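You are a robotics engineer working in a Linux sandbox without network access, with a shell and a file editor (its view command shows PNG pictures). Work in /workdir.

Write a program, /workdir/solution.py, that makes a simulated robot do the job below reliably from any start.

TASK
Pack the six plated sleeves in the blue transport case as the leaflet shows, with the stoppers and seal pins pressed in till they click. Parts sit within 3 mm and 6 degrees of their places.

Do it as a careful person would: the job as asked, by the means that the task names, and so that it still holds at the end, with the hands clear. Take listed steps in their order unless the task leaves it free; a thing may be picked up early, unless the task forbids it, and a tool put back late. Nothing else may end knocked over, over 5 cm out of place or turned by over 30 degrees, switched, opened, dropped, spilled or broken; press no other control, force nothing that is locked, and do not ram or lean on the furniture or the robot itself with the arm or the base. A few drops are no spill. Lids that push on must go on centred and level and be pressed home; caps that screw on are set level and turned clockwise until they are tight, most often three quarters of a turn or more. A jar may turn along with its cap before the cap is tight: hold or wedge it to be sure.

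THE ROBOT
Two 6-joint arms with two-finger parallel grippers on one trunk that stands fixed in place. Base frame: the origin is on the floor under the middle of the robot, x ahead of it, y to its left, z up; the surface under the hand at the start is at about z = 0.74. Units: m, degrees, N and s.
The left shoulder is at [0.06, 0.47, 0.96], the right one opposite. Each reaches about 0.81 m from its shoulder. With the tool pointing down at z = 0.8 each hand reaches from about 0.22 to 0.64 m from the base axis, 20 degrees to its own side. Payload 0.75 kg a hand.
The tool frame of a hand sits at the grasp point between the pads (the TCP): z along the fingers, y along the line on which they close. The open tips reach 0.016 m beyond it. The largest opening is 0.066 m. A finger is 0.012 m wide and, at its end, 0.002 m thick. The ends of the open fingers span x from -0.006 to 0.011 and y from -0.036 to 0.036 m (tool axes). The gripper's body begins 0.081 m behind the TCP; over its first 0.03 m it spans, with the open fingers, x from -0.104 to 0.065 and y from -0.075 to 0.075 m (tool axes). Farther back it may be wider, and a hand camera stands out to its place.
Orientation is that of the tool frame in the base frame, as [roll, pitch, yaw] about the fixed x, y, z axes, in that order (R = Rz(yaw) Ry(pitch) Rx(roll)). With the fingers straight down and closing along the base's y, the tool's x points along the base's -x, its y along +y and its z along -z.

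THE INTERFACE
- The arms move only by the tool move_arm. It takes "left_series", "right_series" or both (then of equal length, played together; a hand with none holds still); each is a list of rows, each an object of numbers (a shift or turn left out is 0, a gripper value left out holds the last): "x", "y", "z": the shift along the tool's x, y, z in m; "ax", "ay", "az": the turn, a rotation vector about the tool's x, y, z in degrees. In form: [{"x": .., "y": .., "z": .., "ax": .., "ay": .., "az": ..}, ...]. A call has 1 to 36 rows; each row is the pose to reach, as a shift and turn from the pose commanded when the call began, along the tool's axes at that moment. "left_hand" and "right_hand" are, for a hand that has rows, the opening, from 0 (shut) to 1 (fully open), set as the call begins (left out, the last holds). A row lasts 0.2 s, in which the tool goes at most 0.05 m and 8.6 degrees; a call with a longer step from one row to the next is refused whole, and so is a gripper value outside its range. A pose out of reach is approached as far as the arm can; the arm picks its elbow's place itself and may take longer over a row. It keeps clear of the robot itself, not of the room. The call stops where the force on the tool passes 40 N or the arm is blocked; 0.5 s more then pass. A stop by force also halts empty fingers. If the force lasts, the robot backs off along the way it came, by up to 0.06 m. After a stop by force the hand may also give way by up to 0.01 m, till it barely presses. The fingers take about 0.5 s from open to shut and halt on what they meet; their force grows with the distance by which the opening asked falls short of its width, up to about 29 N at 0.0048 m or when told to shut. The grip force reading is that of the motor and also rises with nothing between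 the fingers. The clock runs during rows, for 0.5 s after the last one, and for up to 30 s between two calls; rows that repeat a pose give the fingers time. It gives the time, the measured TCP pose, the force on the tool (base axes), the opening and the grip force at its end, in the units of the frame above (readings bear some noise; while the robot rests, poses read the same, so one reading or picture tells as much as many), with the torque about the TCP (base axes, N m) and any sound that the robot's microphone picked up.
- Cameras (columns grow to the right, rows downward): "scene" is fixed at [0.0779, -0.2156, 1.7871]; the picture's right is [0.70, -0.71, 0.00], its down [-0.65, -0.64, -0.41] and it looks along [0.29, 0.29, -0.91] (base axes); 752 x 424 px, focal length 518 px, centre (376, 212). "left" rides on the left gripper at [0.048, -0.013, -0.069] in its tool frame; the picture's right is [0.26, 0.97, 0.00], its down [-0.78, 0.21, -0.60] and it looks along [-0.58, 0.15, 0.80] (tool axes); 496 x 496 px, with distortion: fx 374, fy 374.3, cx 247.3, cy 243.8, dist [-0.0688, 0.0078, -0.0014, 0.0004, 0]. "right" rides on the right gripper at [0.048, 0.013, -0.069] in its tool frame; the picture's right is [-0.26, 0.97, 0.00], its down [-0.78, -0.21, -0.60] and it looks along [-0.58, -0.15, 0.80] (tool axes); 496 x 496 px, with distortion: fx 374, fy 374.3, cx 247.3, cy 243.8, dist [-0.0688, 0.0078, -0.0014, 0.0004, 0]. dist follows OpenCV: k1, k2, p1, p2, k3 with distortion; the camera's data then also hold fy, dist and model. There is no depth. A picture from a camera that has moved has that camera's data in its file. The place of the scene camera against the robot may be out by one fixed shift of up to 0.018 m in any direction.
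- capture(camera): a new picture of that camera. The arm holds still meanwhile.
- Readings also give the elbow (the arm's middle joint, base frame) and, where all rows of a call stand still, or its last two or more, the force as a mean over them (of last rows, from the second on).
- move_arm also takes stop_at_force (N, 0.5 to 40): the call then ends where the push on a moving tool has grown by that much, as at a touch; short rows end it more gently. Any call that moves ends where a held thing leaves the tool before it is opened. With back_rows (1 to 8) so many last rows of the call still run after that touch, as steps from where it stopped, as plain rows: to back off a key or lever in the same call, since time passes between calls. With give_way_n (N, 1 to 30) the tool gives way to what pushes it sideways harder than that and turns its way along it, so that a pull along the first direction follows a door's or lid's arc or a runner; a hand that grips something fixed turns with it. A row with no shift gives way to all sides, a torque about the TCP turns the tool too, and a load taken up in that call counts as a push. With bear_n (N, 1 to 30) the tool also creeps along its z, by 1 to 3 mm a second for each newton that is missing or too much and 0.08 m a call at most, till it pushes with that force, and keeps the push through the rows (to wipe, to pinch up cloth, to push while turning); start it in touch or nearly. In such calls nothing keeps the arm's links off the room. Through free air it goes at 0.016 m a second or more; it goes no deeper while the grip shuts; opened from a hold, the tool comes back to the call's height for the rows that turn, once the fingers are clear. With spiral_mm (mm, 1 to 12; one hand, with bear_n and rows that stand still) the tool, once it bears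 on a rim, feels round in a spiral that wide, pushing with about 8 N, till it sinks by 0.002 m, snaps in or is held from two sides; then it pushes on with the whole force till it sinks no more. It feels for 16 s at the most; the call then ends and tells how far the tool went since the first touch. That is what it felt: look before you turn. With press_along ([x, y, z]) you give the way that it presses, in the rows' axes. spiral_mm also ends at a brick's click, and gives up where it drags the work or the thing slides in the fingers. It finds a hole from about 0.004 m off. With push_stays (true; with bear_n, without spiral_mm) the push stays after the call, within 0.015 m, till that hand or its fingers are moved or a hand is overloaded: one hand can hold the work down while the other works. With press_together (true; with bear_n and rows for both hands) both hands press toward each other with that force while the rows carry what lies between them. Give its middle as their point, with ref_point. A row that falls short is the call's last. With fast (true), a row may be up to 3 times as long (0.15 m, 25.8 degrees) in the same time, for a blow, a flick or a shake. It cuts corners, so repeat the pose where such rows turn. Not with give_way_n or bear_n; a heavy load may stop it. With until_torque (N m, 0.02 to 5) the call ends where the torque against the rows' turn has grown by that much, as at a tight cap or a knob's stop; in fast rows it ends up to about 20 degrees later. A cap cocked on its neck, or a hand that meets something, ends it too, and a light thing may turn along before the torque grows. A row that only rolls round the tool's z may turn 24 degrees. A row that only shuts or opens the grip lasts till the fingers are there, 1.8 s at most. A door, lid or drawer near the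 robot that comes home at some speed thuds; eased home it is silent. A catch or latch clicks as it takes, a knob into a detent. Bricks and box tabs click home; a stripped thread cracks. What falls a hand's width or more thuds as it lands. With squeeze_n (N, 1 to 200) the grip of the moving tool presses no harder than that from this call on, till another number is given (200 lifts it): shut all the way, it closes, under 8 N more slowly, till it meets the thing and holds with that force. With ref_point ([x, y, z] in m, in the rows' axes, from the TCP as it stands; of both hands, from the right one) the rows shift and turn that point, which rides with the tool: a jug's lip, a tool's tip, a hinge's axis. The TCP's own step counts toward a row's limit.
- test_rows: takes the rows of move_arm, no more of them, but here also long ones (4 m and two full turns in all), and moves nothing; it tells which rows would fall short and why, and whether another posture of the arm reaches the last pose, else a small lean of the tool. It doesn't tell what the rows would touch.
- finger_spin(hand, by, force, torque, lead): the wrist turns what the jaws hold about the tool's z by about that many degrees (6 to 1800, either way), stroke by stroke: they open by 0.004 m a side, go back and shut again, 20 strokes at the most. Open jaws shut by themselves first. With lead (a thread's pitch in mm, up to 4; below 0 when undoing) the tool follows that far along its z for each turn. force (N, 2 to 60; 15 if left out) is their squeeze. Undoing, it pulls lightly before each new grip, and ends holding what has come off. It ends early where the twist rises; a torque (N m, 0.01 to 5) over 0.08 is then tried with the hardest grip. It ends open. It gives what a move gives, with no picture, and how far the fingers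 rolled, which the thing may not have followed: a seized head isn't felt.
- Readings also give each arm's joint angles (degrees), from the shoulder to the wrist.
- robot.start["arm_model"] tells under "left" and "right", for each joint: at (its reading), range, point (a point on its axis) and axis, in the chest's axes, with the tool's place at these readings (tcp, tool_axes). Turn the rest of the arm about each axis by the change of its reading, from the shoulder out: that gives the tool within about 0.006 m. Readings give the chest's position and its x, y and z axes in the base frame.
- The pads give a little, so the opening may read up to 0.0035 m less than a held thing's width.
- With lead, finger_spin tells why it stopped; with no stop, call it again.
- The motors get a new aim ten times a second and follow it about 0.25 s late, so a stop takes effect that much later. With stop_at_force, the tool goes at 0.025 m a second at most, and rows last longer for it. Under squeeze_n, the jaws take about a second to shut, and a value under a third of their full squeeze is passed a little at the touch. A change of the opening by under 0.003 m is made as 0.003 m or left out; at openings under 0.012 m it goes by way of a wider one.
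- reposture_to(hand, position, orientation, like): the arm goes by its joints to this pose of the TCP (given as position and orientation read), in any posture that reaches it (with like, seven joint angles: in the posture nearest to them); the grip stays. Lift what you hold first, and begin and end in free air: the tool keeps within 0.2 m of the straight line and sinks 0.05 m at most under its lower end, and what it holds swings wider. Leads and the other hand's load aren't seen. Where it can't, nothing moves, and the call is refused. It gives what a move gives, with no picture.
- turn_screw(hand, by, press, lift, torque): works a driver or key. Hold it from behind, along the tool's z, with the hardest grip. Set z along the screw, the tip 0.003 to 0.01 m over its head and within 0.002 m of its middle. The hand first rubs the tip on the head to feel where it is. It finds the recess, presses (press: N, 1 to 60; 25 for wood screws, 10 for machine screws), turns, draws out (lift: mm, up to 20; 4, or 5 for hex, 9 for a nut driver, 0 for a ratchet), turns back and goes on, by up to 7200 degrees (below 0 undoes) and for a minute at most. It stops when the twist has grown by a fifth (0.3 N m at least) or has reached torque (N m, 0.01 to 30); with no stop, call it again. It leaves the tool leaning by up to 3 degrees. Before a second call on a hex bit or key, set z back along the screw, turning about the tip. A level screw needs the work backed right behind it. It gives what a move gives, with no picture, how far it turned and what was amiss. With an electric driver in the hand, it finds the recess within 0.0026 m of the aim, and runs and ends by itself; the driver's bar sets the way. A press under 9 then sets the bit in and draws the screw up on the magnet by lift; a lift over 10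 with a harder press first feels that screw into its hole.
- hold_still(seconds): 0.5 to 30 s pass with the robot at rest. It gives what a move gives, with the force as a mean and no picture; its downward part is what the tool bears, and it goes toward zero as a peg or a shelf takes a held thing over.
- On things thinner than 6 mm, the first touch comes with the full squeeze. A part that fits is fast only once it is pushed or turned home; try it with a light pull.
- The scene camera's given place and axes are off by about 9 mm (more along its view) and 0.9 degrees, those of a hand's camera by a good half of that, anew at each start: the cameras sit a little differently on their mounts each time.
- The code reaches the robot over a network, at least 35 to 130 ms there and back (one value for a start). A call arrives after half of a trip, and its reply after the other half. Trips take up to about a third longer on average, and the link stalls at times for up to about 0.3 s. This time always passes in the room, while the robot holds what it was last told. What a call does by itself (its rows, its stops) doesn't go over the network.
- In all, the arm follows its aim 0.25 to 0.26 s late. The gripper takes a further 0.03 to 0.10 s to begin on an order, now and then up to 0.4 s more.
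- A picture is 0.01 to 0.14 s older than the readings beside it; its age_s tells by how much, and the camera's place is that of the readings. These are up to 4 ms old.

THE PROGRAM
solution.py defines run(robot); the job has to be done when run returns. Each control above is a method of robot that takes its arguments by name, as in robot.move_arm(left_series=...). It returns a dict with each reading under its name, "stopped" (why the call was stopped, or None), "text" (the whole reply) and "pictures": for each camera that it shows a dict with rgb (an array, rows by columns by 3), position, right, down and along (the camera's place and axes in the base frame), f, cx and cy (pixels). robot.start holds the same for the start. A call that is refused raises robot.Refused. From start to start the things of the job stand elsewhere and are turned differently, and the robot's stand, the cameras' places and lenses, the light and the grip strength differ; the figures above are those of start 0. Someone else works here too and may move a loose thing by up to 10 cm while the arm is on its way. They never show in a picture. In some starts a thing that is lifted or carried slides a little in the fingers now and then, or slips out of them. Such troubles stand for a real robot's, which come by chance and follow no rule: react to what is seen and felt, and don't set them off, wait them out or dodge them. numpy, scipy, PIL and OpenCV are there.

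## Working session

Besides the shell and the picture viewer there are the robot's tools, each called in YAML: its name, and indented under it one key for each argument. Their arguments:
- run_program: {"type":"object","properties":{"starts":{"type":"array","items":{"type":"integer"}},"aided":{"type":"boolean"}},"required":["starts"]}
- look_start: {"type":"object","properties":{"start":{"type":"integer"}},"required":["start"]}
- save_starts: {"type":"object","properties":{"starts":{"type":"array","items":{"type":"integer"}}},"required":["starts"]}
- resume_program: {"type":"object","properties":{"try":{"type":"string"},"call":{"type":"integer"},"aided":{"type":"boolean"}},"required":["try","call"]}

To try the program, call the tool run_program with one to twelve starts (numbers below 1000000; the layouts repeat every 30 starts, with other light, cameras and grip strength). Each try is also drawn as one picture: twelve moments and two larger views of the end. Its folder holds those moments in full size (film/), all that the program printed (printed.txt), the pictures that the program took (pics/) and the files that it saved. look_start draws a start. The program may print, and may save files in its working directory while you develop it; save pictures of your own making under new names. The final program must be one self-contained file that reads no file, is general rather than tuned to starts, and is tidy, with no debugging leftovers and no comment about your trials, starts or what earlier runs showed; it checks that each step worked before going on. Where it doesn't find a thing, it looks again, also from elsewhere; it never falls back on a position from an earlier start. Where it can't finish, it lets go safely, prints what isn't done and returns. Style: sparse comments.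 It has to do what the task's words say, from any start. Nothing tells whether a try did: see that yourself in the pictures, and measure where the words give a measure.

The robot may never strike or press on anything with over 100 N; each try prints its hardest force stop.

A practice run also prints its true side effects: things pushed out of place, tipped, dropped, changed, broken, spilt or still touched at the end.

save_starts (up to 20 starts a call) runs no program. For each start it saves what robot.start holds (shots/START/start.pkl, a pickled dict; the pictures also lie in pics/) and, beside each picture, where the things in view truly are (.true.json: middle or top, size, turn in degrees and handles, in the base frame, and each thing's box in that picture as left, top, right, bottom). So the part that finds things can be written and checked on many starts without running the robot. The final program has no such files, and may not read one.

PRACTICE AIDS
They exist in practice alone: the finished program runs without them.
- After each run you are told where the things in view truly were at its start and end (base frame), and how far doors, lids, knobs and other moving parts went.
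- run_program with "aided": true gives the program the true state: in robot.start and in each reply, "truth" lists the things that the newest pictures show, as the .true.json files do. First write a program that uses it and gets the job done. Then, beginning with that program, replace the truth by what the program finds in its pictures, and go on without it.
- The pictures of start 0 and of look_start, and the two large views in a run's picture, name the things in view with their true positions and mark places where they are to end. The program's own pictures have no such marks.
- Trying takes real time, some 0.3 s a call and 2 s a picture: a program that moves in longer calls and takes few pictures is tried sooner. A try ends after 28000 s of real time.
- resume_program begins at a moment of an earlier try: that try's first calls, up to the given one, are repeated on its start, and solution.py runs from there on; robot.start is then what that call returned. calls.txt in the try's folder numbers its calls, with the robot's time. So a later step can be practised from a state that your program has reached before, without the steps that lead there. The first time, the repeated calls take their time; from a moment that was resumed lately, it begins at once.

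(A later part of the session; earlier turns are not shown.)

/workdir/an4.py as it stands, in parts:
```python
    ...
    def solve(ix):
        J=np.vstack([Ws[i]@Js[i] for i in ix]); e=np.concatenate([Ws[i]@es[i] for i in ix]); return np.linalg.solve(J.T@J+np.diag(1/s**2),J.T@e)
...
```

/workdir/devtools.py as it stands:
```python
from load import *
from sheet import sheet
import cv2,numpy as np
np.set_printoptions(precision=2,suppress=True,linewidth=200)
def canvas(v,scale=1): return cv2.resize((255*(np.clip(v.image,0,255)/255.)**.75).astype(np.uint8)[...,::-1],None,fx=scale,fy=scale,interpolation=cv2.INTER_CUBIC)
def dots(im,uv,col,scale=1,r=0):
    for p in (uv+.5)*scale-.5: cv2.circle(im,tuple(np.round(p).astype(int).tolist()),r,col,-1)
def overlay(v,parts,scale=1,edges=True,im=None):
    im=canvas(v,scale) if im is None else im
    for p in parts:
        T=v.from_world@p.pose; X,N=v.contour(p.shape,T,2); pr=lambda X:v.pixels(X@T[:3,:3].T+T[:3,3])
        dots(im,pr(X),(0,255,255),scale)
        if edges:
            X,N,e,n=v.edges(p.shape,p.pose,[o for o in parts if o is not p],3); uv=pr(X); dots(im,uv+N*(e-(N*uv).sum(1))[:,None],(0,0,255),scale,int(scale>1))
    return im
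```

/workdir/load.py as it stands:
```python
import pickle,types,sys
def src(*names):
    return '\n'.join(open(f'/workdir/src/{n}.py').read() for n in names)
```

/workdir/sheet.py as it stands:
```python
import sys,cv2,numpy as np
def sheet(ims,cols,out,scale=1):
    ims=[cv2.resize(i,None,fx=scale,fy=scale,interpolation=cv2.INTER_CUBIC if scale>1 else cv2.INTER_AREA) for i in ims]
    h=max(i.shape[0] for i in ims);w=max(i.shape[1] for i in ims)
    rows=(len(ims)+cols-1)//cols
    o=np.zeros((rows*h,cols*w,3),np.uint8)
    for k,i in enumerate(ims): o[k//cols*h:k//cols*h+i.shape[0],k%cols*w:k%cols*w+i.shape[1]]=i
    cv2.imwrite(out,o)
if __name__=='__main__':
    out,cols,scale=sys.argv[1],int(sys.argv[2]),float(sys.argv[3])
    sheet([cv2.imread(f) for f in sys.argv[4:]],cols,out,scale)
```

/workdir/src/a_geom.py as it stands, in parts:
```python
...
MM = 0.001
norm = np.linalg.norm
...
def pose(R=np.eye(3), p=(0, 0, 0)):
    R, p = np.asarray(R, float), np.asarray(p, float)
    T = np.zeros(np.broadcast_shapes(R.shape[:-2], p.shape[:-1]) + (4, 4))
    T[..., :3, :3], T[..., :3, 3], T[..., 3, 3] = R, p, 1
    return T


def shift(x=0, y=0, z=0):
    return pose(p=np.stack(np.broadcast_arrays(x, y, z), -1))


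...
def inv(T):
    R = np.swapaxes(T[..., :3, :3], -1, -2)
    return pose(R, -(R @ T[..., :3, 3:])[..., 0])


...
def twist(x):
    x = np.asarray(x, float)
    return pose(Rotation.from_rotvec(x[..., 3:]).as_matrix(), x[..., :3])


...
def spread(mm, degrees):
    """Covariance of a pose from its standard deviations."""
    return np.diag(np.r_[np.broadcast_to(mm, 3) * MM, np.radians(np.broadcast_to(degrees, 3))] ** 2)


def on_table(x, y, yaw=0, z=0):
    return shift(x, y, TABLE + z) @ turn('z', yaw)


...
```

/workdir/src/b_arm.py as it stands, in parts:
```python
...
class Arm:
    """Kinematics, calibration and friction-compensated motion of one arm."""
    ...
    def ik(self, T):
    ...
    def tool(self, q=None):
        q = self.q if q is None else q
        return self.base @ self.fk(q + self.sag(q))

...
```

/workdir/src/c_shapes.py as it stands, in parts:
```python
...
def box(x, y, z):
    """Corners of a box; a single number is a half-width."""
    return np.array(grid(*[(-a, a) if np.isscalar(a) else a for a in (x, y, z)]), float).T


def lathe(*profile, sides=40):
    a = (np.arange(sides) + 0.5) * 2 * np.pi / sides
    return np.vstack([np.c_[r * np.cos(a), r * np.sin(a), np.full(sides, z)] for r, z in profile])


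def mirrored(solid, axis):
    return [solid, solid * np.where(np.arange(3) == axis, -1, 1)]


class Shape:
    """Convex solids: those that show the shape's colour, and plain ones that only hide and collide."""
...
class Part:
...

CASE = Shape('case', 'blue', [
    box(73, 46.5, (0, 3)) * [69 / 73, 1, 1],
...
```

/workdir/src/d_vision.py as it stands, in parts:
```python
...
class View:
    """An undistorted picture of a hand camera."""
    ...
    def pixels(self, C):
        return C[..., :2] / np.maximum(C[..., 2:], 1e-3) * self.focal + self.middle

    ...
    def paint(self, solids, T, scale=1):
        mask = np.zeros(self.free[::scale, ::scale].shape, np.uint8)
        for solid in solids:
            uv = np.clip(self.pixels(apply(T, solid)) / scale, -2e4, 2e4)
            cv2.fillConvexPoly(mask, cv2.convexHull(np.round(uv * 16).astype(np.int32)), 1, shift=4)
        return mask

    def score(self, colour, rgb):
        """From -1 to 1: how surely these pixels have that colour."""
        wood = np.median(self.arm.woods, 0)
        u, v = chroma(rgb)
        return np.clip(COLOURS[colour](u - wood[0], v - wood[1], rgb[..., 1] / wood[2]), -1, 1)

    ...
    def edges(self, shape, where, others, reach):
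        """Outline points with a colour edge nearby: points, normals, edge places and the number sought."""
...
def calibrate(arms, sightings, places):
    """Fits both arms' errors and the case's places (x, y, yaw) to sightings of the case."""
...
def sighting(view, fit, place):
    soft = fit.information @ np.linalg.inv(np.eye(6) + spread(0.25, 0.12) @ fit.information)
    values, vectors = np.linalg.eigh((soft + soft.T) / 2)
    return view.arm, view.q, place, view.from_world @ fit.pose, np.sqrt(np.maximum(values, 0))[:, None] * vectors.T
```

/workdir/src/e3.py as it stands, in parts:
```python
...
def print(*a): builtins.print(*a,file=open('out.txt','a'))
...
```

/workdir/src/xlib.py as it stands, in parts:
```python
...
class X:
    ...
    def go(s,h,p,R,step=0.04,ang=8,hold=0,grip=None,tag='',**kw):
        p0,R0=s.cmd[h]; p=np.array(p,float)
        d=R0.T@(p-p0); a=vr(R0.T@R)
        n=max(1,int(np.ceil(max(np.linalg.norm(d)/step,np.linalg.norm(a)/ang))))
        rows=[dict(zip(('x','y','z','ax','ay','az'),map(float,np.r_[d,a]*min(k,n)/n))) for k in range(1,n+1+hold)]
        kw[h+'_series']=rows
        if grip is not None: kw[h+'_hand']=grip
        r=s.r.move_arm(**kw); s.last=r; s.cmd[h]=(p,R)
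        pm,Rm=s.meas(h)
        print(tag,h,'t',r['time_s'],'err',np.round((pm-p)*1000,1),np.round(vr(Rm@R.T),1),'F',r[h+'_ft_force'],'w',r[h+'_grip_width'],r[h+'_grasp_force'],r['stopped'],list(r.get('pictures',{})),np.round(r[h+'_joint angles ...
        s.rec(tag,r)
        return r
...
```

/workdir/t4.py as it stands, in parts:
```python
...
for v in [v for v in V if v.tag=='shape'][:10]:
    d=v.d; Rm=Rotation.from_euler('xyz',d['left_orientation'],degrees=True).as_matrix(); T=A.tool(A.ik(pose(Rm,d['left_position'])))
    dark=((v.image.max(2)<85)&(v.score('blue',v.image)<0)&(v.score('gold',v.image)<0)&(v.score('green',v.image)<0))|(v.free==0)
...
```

View /workdir/v/a.png

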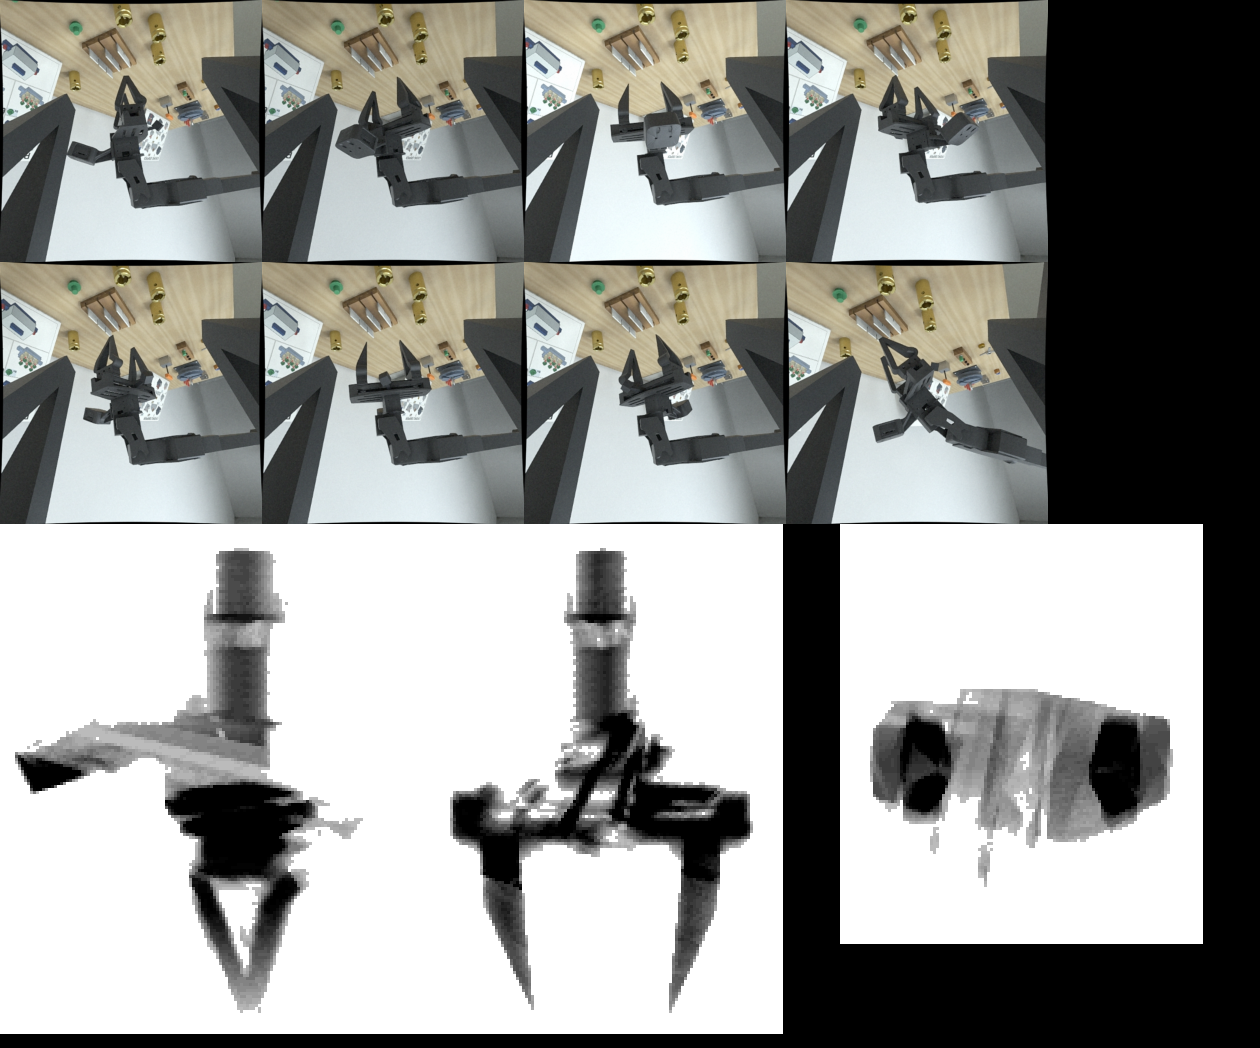

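```bash
cd /workdir && cat >> devtools.py <<'E'
from scipy.optimize import least_squares
def sdist(v,solids,T,pts):
    out=np.full(len(pts),1e9)
    for s in solids:
        C=s@T[:3,:3].T+T[:3,3]
        if C[:,2].min()<.008: continue
        uv=v.pixels(C); i=cv2.convexHull(uv.astype(np.float32),returnPoints=False)[:,0]; j=np.roll(i,-1)
        d=uv[j]-uv[i]; n=d[:,::-1]*[1,-1]/(np.linalg.norm(d,axis=1)[:,None]+1e-9); n*=np.sign((n*(uv[i]-uv[i].mean(0))).sum())
        out=np.minimum(out,(pts@n.T-(n*uv[i]).sum(1)).max(1))
    return out
def fitdims(make,P0,sig,reaches=(8,4,3),f=.6):
    """make(P)-> list of (view, shape, pose, others)"""
    P0=np.array(P0,float);P=P0.copy();sig=np.array(sig,float)
    for reach in reaches:
        pts=[]
        for v,s,T,o in make(P):
            X,N,e,n=v.edges(s,T,o,reach); W=v.from_world@T; uv=v.pixels(X@W[:3,:3].T+W[:3,3]); pts.append(uv+N*(e-(N*uv).sum(1))[:,None])
        def res(z):
            r=np.concatenate([sdist(v,s.solids,v.from_world@T,p) for (v,s,T,o),p in zip(make(P0+z*sig),pts) if len(p)]); sc=max(f,reach/5)
            return np.r_[r/(1+(r/sc)**2)**.35/sc*.5,z]
        def jac(z):
            r=res(z); return np.array([(res(z+e*.02)-r)/.02 for e in np.eye(len(z))]).T
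        s=least_squares(res,(P-P0)/sig,jac,max_nfev=6); P=P0+s.x*sig
    print('n',len(s.fun),'med px',np.median(abs(s.fun))*2*f)
    return P
E
cat > t5.py <<'E'
exec(open('t3.py').read().replace('print','(lambda *a:0)'))
COLOURS['black']=lambda u,v,l:(.62-l)/.1
class Lite:
    def __init__(s,solids,colour): s.solids=[x*MM for x in solids]; s.planes=[]; s.colour=colour
names='tz tx0 tx1 ty  mx0 mx1 mi mo  bx0 bx1 bi bo  cx0 cx1 ci co k w0'.split()
def fing(P,w,clip=None):
    tz,tx0,tx1,ty,mx0,mx1,mi,mo,bx0,bx1,bi,bo,cx0,cx1,ci,co,k,w0=P[:18]; h=w*500*k+w0
    a=np.vstack([box((tx0,tx1),(0,ty),(tz,)),box((mx0,mx1),(mi,mo),(-8,))]); b=np.vstack([box((mx0,mx1),(mi,mo),(-8,)),box((bx0,bx1),(bi,bo),(-35,))])
    return Lite(mirrored(a+[0,h,0],1)+mirrored(b+[0,h,0],1),'black')
F=[v for v in V if v.tag=='fing']
for v in F: v.w=v.d[v.arm.side+'_grip_width']
print([v.w for v in F])
SH=[v for v in V if v.tag=='shape']
for v in SH:
    d=v.d; Rm=Rotation.from_euler('xyz',d['left_orientation'],degrees=True).as_matrix(); v.T=arms[0].tool(arms[0].ik(pose(Rm,d['left_position']))); v.w=d['left_grip_width']
    v.free*=cv2.erode((mx>95).astype(np.uint8),np.ones((7,7)))
def make(P):
    o=[(v,fing(P,v.w),v.arm.tool(v.q)@shift(*(P[18:21] if v.arm.side=='left' else P[21:24])*MM),[]) for v in F]
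    return o+[(v,fing(P,v.w),v.T,[]) for v in SH]
P0=[15,-1,7,2,-10,16,2.5,11,-23,24,5,23,-26,30,7,27,1,0]+[0]*6
P=fitdims(make,P0,[2]*16+[.02,1]+[.7]*6,(16,8,4,3)); print(dict(zip(names,P.round(2).tolist())),P[18:])
M=make(P)
ims=[overlay(v,[Part(s,T)],1)[60:400] for v,s,T,o in [M[k] for k in(0,3,6,7,10,13)]]+[overlay(v,[Part(s,T)],3)[400:740,520:1044] for v,s,T,o in [M[k] for k in(14,16,17)]]
sheet(ims,3,'v/a.png')
E
python3 t5.py
```

```text
[0.0659, 0.053, 0.0402, 0.0261, 0.0129, 0.0039, 0.0, 0.0659, 0.053, 0.0402, 0.0261, 0.0129, 0.0039, 0.0]
n 3726 med px 0.33548683052799855
{'tz': 15.69, 'tx0': -1.29, 'tx1': 8.9, 'ty': 1.61, 'mx0': -9.82, 'mx1': 13.64, 'mi': 2.43, 'mo': 12.19, 'bx0': -19.73, 'bx1': 19.22, 'bi': 5.24, 'bo': 23.83, 'cx0': -26.0, 'cx1': 30.0, 'ci': 7.0, 'co': 27.0, 'k': 1.01, 'w0': -0.05} [-1.01  0.86 -0.65  0.06  1.99 -0.47]
```

View /workdir/v/a.png

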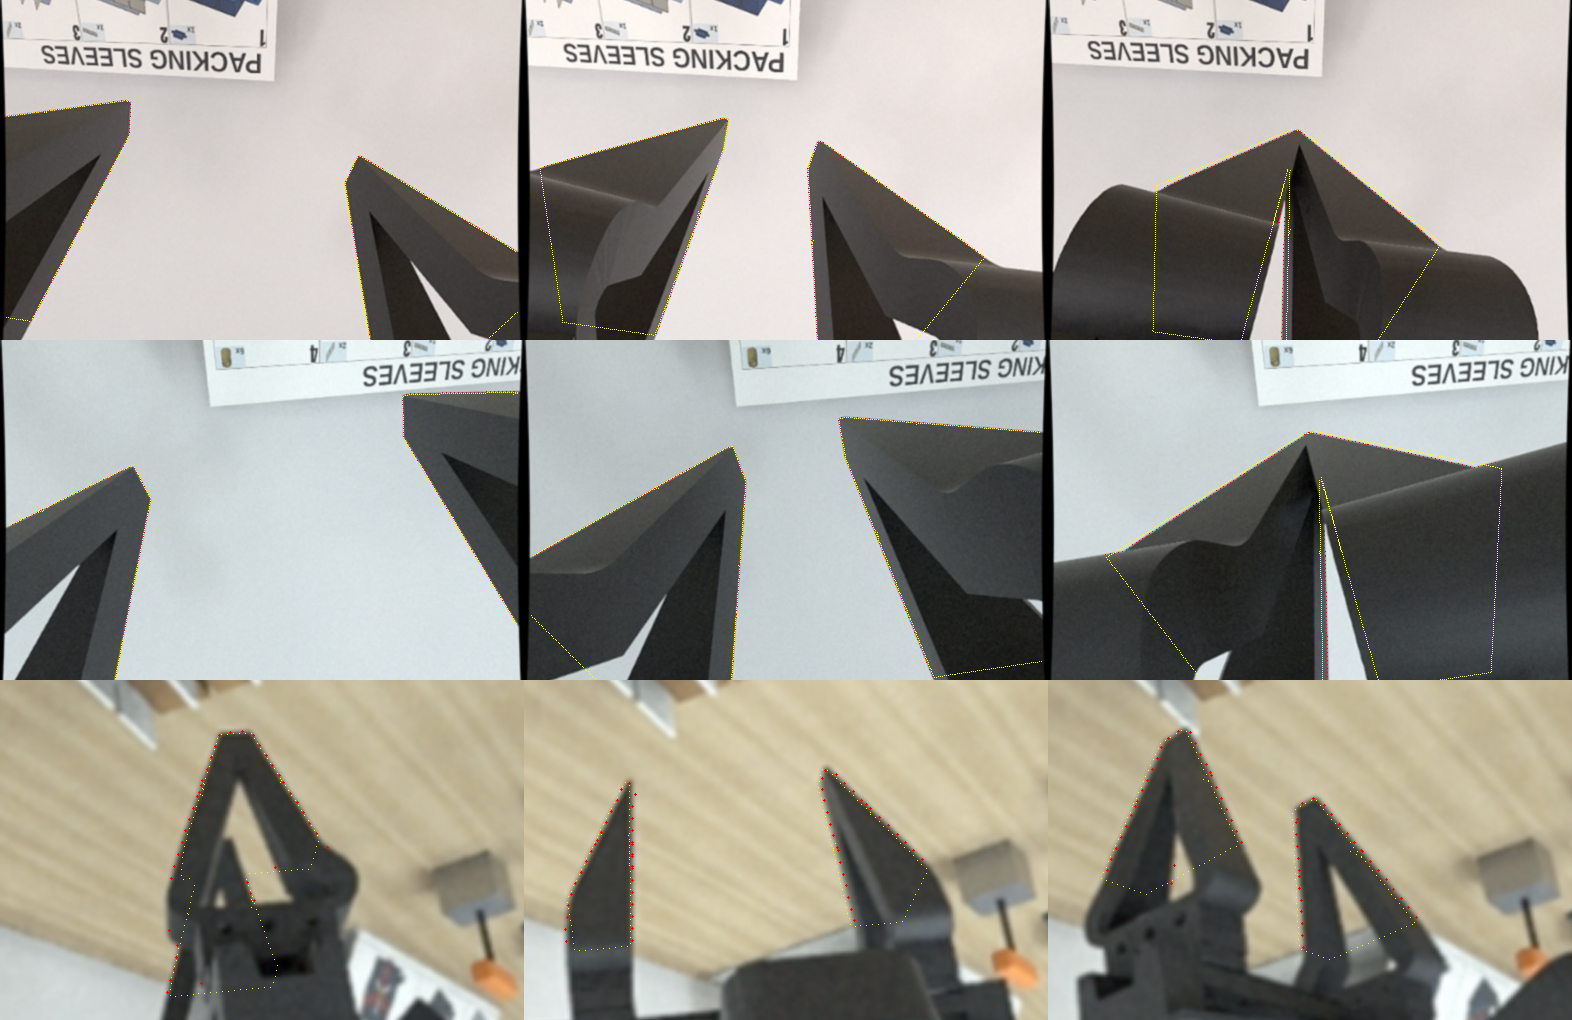

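```bash
cd /workdir && cat > t6.py <<'E'
s=open('t5.py').read(); exec(s[:s.index("names=")]); exec(s[s.index("F=[v for"):s.index("def make")])
names='tz tx0 tx1 ty bx0 bx1 bi bo kx kz kr ki ko k'.split()
def fing(P,w):
    tz,tx0,tx1,ty,bx0,bx1,bi,bo,kx,kz,kr,ki,ko,k=P[:14]; h=w*500*k
    a=np.vstack([box((tx0,tx1),(0,ty),(tz,)),box((bx0,bx1),(bi,bo),(-40,))]); b=lathe((kr,ki),(kr,ko),sides=20)[:,[0,2,1]]+[kx,0,kz]
    return Lite(mirrored(a+[0,h,0],1)+mirrored(b+[0,h,0],1),'black')
def make(P):
    tw=lambda x:twist(np.r_[x[:3]*MM,np.radians(x[3:])])
    o=[(v,fing(P,v.w),v.arm.tool(v.q)@tw(P[14:20] if v.arm.side=='left' else P[20:26]),[]) for v in F]
    return o+[(v,fing(P,v.w),v.T@tw(P[14:20]),[]) for v in SH]
P0=[15.7,-1.3,8.9,1.6,-21.5,20.2,5.7,26,21,-50,11,7,26,1.005]+[0]*12
P=fitdims(make,P0,[1]*8+[3]*5+[.02]+[.7,2,.7,.2,.4,.4]*2,(24,16,8,4,3)); print(dict(zip(names,P.round(2).tolist())),P[14:])
M=make(P)
ims=[overlay(v,[Part(s,T)],1) for v,s,T,o in [M[k] for k in(3,6,13)]]
sheet(ims,3,'v/a.png',.8)
E
python3 t6.py
```

```text
[0.0659, 0.053, 0.0402, 0.0261, 0.0129, 0.0039, 0.0, 0.0659, 0.053, 0.0402, 0.0261, 0.0129, 0.0039, 0.0]
n 4300 med px 0.3195775283457077
{'tz': 16.34, 'tx0': -1.44, 'tx1': 8.76, 'ty': 1.73, 'bx0': -21.26, 'bx1': 20.69, 'bi': 5.69, 'bo': 26.17, 'kx': 19.45, 'kz': -50.58, 'kr': 9.47, 'ki': 7.02, 'ko': 25.88, 'k': 1.01} [-1.13  0.86 -1.06  0.12  0.3   0.04  0.03  1.89 -0.97 -0.16  0.47 -0.3 ]
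```

View /workdir/v/a.png

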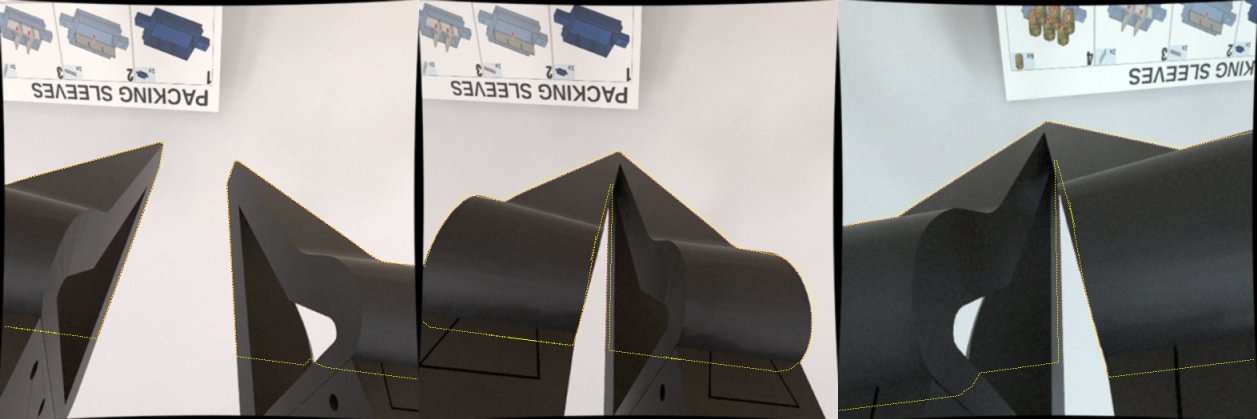

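```bash
cd /workdir && python3 - <<'E'
import cv2,numpy as np
from sheet import sheet
def crop(f,x,y,w,h,s):
    im=cv2.imread(f)[y:y+h,x:x+w]; im=(255*(np.clip(im*1.5,0,255)/255.)**.7).astype(np.uint8); return cv2.resize(im,None,fx=s,fy=s,interpolation=cv2.INTER_CUBIC)
P='runs/004_start7/pics/'
sheet([crop(P+'006_left.png',30,240,260,160,3),crop(P+'008_left.png',190,20,260,160,3),crop('runs/009_start5/pics/005_left.png',230,60,260,160,3),crop('runs/009_start5/pics/008_left.png',190,0,260,160,3),crop('runs/009_start5/pics/008_left.png',190,200,260,160,3),crop(P+'045_right.png',20,330,260,160,3)],2,'v/a.png')
E
```

```text
(no output)
```

View /workdir/v/a.png

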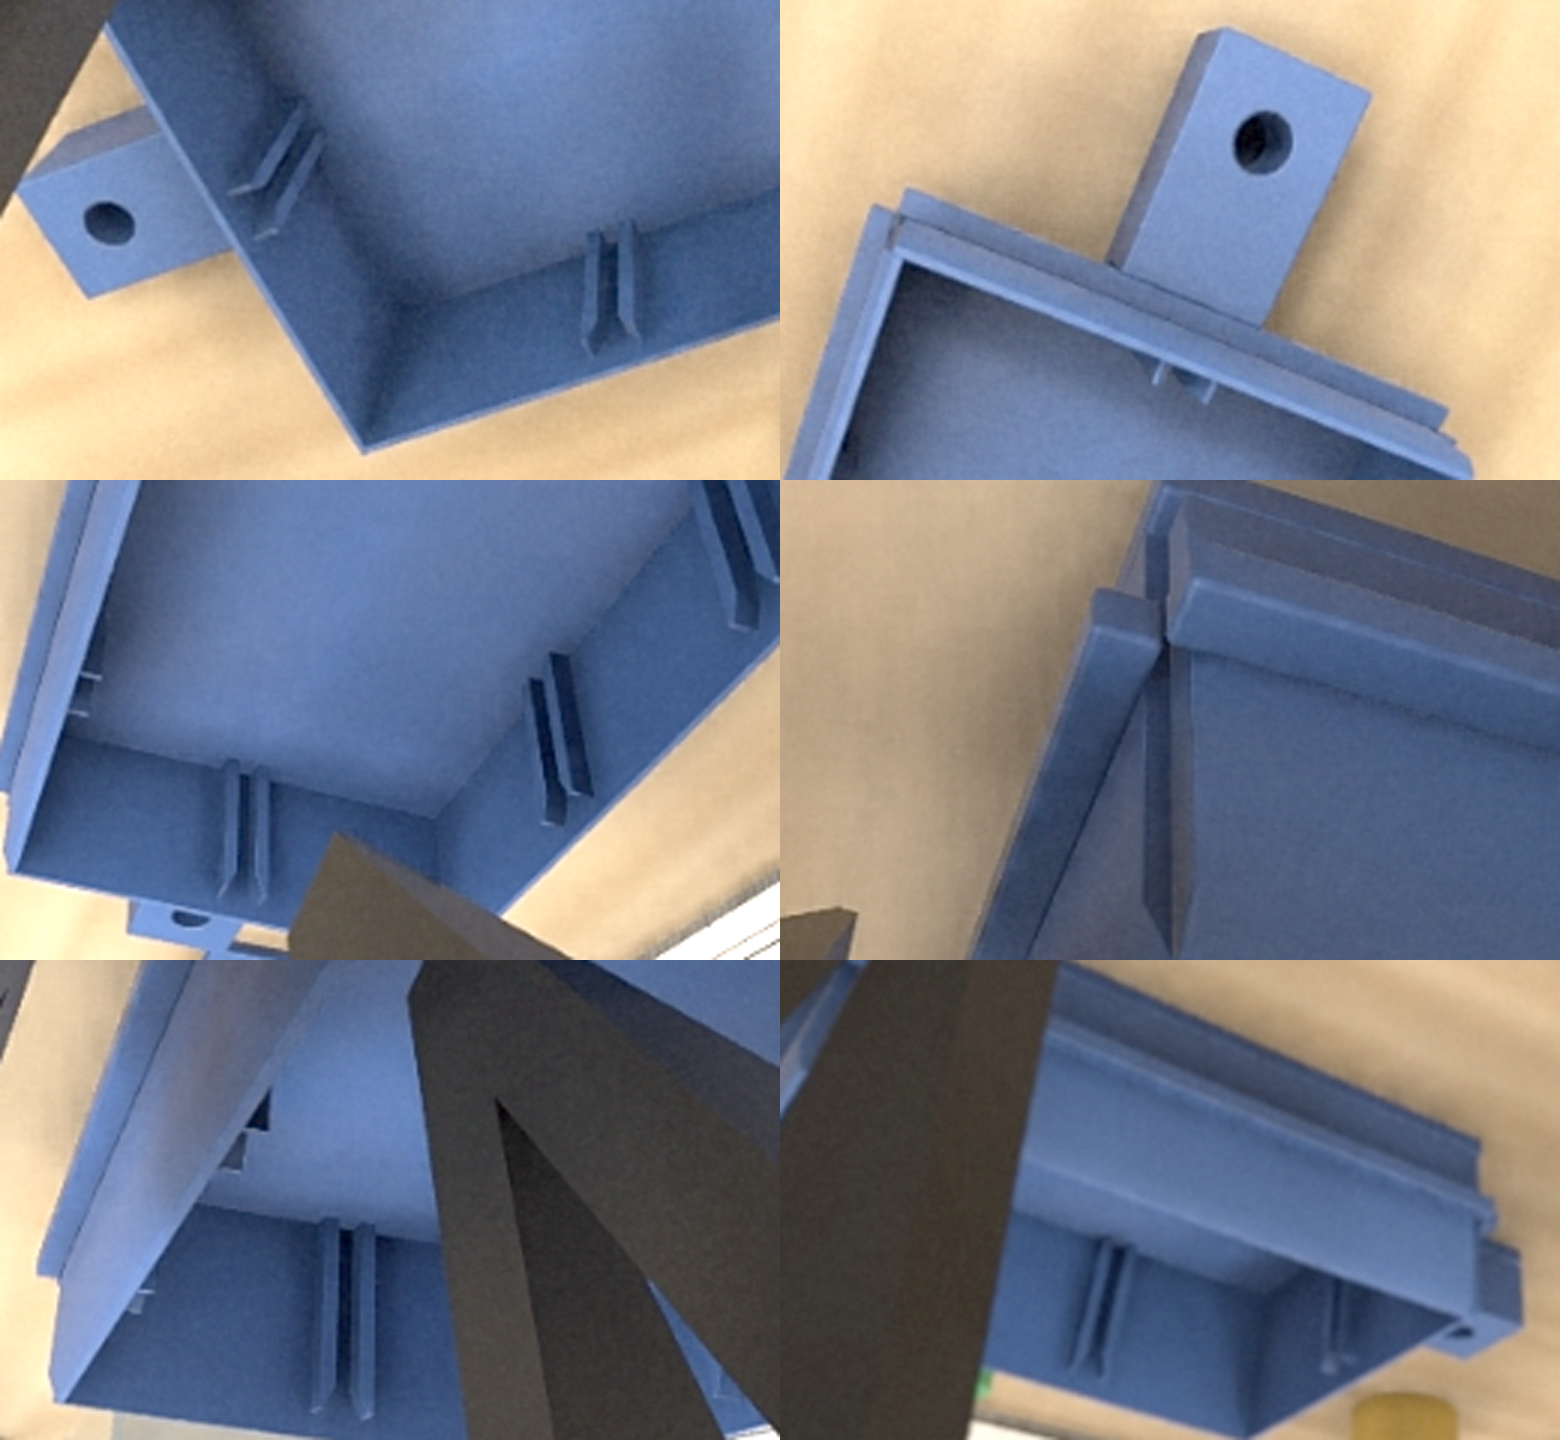

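```bash
cd /workdir && cat >> devtools.py <<'E'
def fitfree(make,P0,sig,views,poses,twist,rounds=4,reach=3):
    """shape params with a free pose per view"""
    P0=np.array(P0,float);P=P0.copy();sig=np.array(sig,float)
    for rnd in range(rounds):
        s=make(P); ds=[make(P+np.eye(len(P))[k]*.05) for k in range(len(P))]
        Hs=np.diag(1/sig**2); gs=(P-P0)/sig**2; med=[];back=[]
        for k,v in enumerate(views):
            X,N,e,n=v.edges(s,poses[k],[],reach); W=v.from_world@poses[k]; uv=v.pixels(X@W[:3,:3].T+W[:3,3]); p=uv+N*(e-(N*uv).sum(1))[:,None]
            if len(p)<30: back.append(None); continue
            r=sdist(v,s.solids,W,p); w=.3/(.4**2+r**2); med.append(np.median(abs(r)))
            Jp=np.array([sdist(v,d.solids,W,p)-r for d in ds]).T/.05; Jt=np.array([sdist(v,s.solids,W@twist(e*5e-5),p)-r for e in np.eye(6)]).T/5e-5
            A=np.linalg.inv(Jt.T@(Jt*w[:,None])+np.eye(6)*1e3)@(Jt.T*w); back.append((A@r,A@Jp)); Jq=Jp-Jt@(A@Jp)
            Hs+=Jq.T@(Jq*w[:,None]); gs+=Jq.T@(w*r)
        d=-np.linalg.solve(Hs,gs); P+=d
        for k,b in enumerate(back):
            if b: poses[k]=poses[k]@twist(-b[0]-b[1]@d)
        print('med',np.mean(med).round(3))
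    return P
class Lite:
    def __init__(s,solids,colour): s.solids=[x*.001 for x in solids]; s.planes=[]; s.colour=colour
E
python3 - <<'E'
s=open('/workdir/src/c_shapes.py').read()
s=s.replace("CASE = Shape(",'''def finger_solids(width):
    blade = np.vstack([box((-1.4, 8.8), (0, 1.7), (16,)), box((-21.3, 20.7), (5.7, 26.2), (-40.5,))])
    knuckle = lathe((9.5, 7), (9.5, 26), sides=20)[:, [0, 2, 1]] + [19.5, 0, -51]
    root = box((-26, 22), (6.5, 27), (-62, -41))
    return [s for solid in (blade, knuckle, root) for s in mirrored(solid * MM + [0, width * 0.505, 0], 1)]


CASE = Shape(''')
open('/workdir/src/c_shapes.py','w').write(s)
E
cat > t7.py <<'E'
from devtools import *
exec(src('a_geom','b_arm','c_shapes','d_vision'))
def init(v,T):
    m=v.paint(CASE.solids,v.from_world@T,4).astype(np.float32); b=(v.score('blue',v.image)*v.free)[::4,::4].astype(np.float32)
    s=cv2.matchTemplate(cv2.copyMakeBorder(b,20,20,20,20,cv2.BORDER_CONSTANT,value=0),m,cv2.TM_CCORR)
    dy,dx=(np.array(np.unravel_index(s.argmax(),s.shape))-20)*4
    return v.pose@twist([0,0,0,-dy/374,dx/374,0])@v.from_world@T
SETS=[]
for run,st in(('005',11),('005',23),('005',8),('006',11)):
    L=pickle.load(open(f'runs/{run}_start{st}/log.pkl','rb')); S=pickle.load(open(f'shots/{st}/start.pkl','rb'))
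    R=types.SimpleNamespace(start=S); arms=[Arm(R,'left'),Arm(R,'right')]
    t=[t for t in L[0]['truth'] if t['name']=='transport case'][0]; place=t['centre'][:2]+[t['yaw']]; V=[]
    for a in arms:
        for i,d in enumerate(L):
            if a.side in d.get('pictures',{}) and d['tag']=='rand':
                v=View(a,d['pictures'][a.side]); V.append(v); v.free*=cv2.erode(((v.image.max(2)>70)|(v.score('blue',v.image)>0)|(cv2.dilate((v.free==0).astype(np.uint8),np.ones((61,61)))==0)).astype(np.uint8),np.ones((5,5)))
                T=init(v,on_table(*place)); v.T=Fit(CASE,T,[v],[],T,spread(20,5),(24,12,6,3,3),spread(0,0)).pose
    SETS.append((arms,V,place))
names='a b ta tb tz la lb lz0 lz1 gw gz lga lgb wa wb oa ob oz grow'.split()
P0=[69,46.5,67.4,44.7,35,73,50.5,16,20,12,20,69,46.5,66,43.5,69,46.5,20,0]
def case(P):
    a,b,ta,tb,tz,la,lb,lz0,lz1,gw,gz,lga,lgb,wa,wb,oa,ob,oz,_=P
    return Lite([box(oa,ob,(0,oz)),*mirrored(np.vstack([box((66,a),wb,(10,tz)),box((66,ta),wb,(40,))]),0),*mirrored(np.vstack([box(wa,(43.5,b),(10,tz)),box(wa,(43.5,tb),(40,))]),1),
      box(66,43.5,(0,40)),box(la,lgb,(lz0,lz1)),box(lga,lb,(lz0,lz1)),box(109,gw,(0,gz))],'blue')
V=[v for s in SETS for v in s[1]]; poses=[v.T for v in V]
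P=fitfree(case,P0,[2]*19,V,poses,twist,5); print(dict(zip(names,P.round(2).tolist())))
for v,T in zip(V,poses): v.T=T
for arms,V,place in SETS:
    SI=[sighting(v,Fit(case(P),v.T,[v],[],v.T,spread(20,5),(3,3),spread(0,0)),0) for v in V]
    Pl,r=calibrate(arms,SI,[place]); print(r.std(),[a.calibration[6:9]*1e3 for a in arms])
E
time python3 t7.py
```

```text
med 0.169
med 0.12
med 0.11
med 0.108
med 0.107
{'a': 69.04, 'b': 46.41, 'ta': 67.14, 'tb': 44.46, 'tz': 34.77, 'la': 73.03, 'lb': 50.6, 'lz0': 16.71, 'lz1': 19.66, 'gw': 11.6, 'gz': 20.01, 'lga': 68.97, 'lgb': 46.45, 'wa': 66.92, 'wb': 44.56, 'oa': 68.74, 'ob': 46.23, 'oz': 20.0, 'grow': 0.0}
0.6787023879253352 [array([  4.99,   1.3 , -14.56]), array([-2.55,  7.26,  4.05])]
0.7225847905478429 [array([ -0.87,   4.25, -10.95]), array([5.94, 1.55, 1.67])]
0.8635538240374406 [array([1.  , 0.17, 0.1 ]), array([-0.78,  4.63,  6.08])]
0.8035204165361379 [array([  4.77,   1.61, -15.06]), array([-2.27,  6.96,  4.13])]
real	0m26.167s
user	0m25.699s
sys	0m1.193s
```

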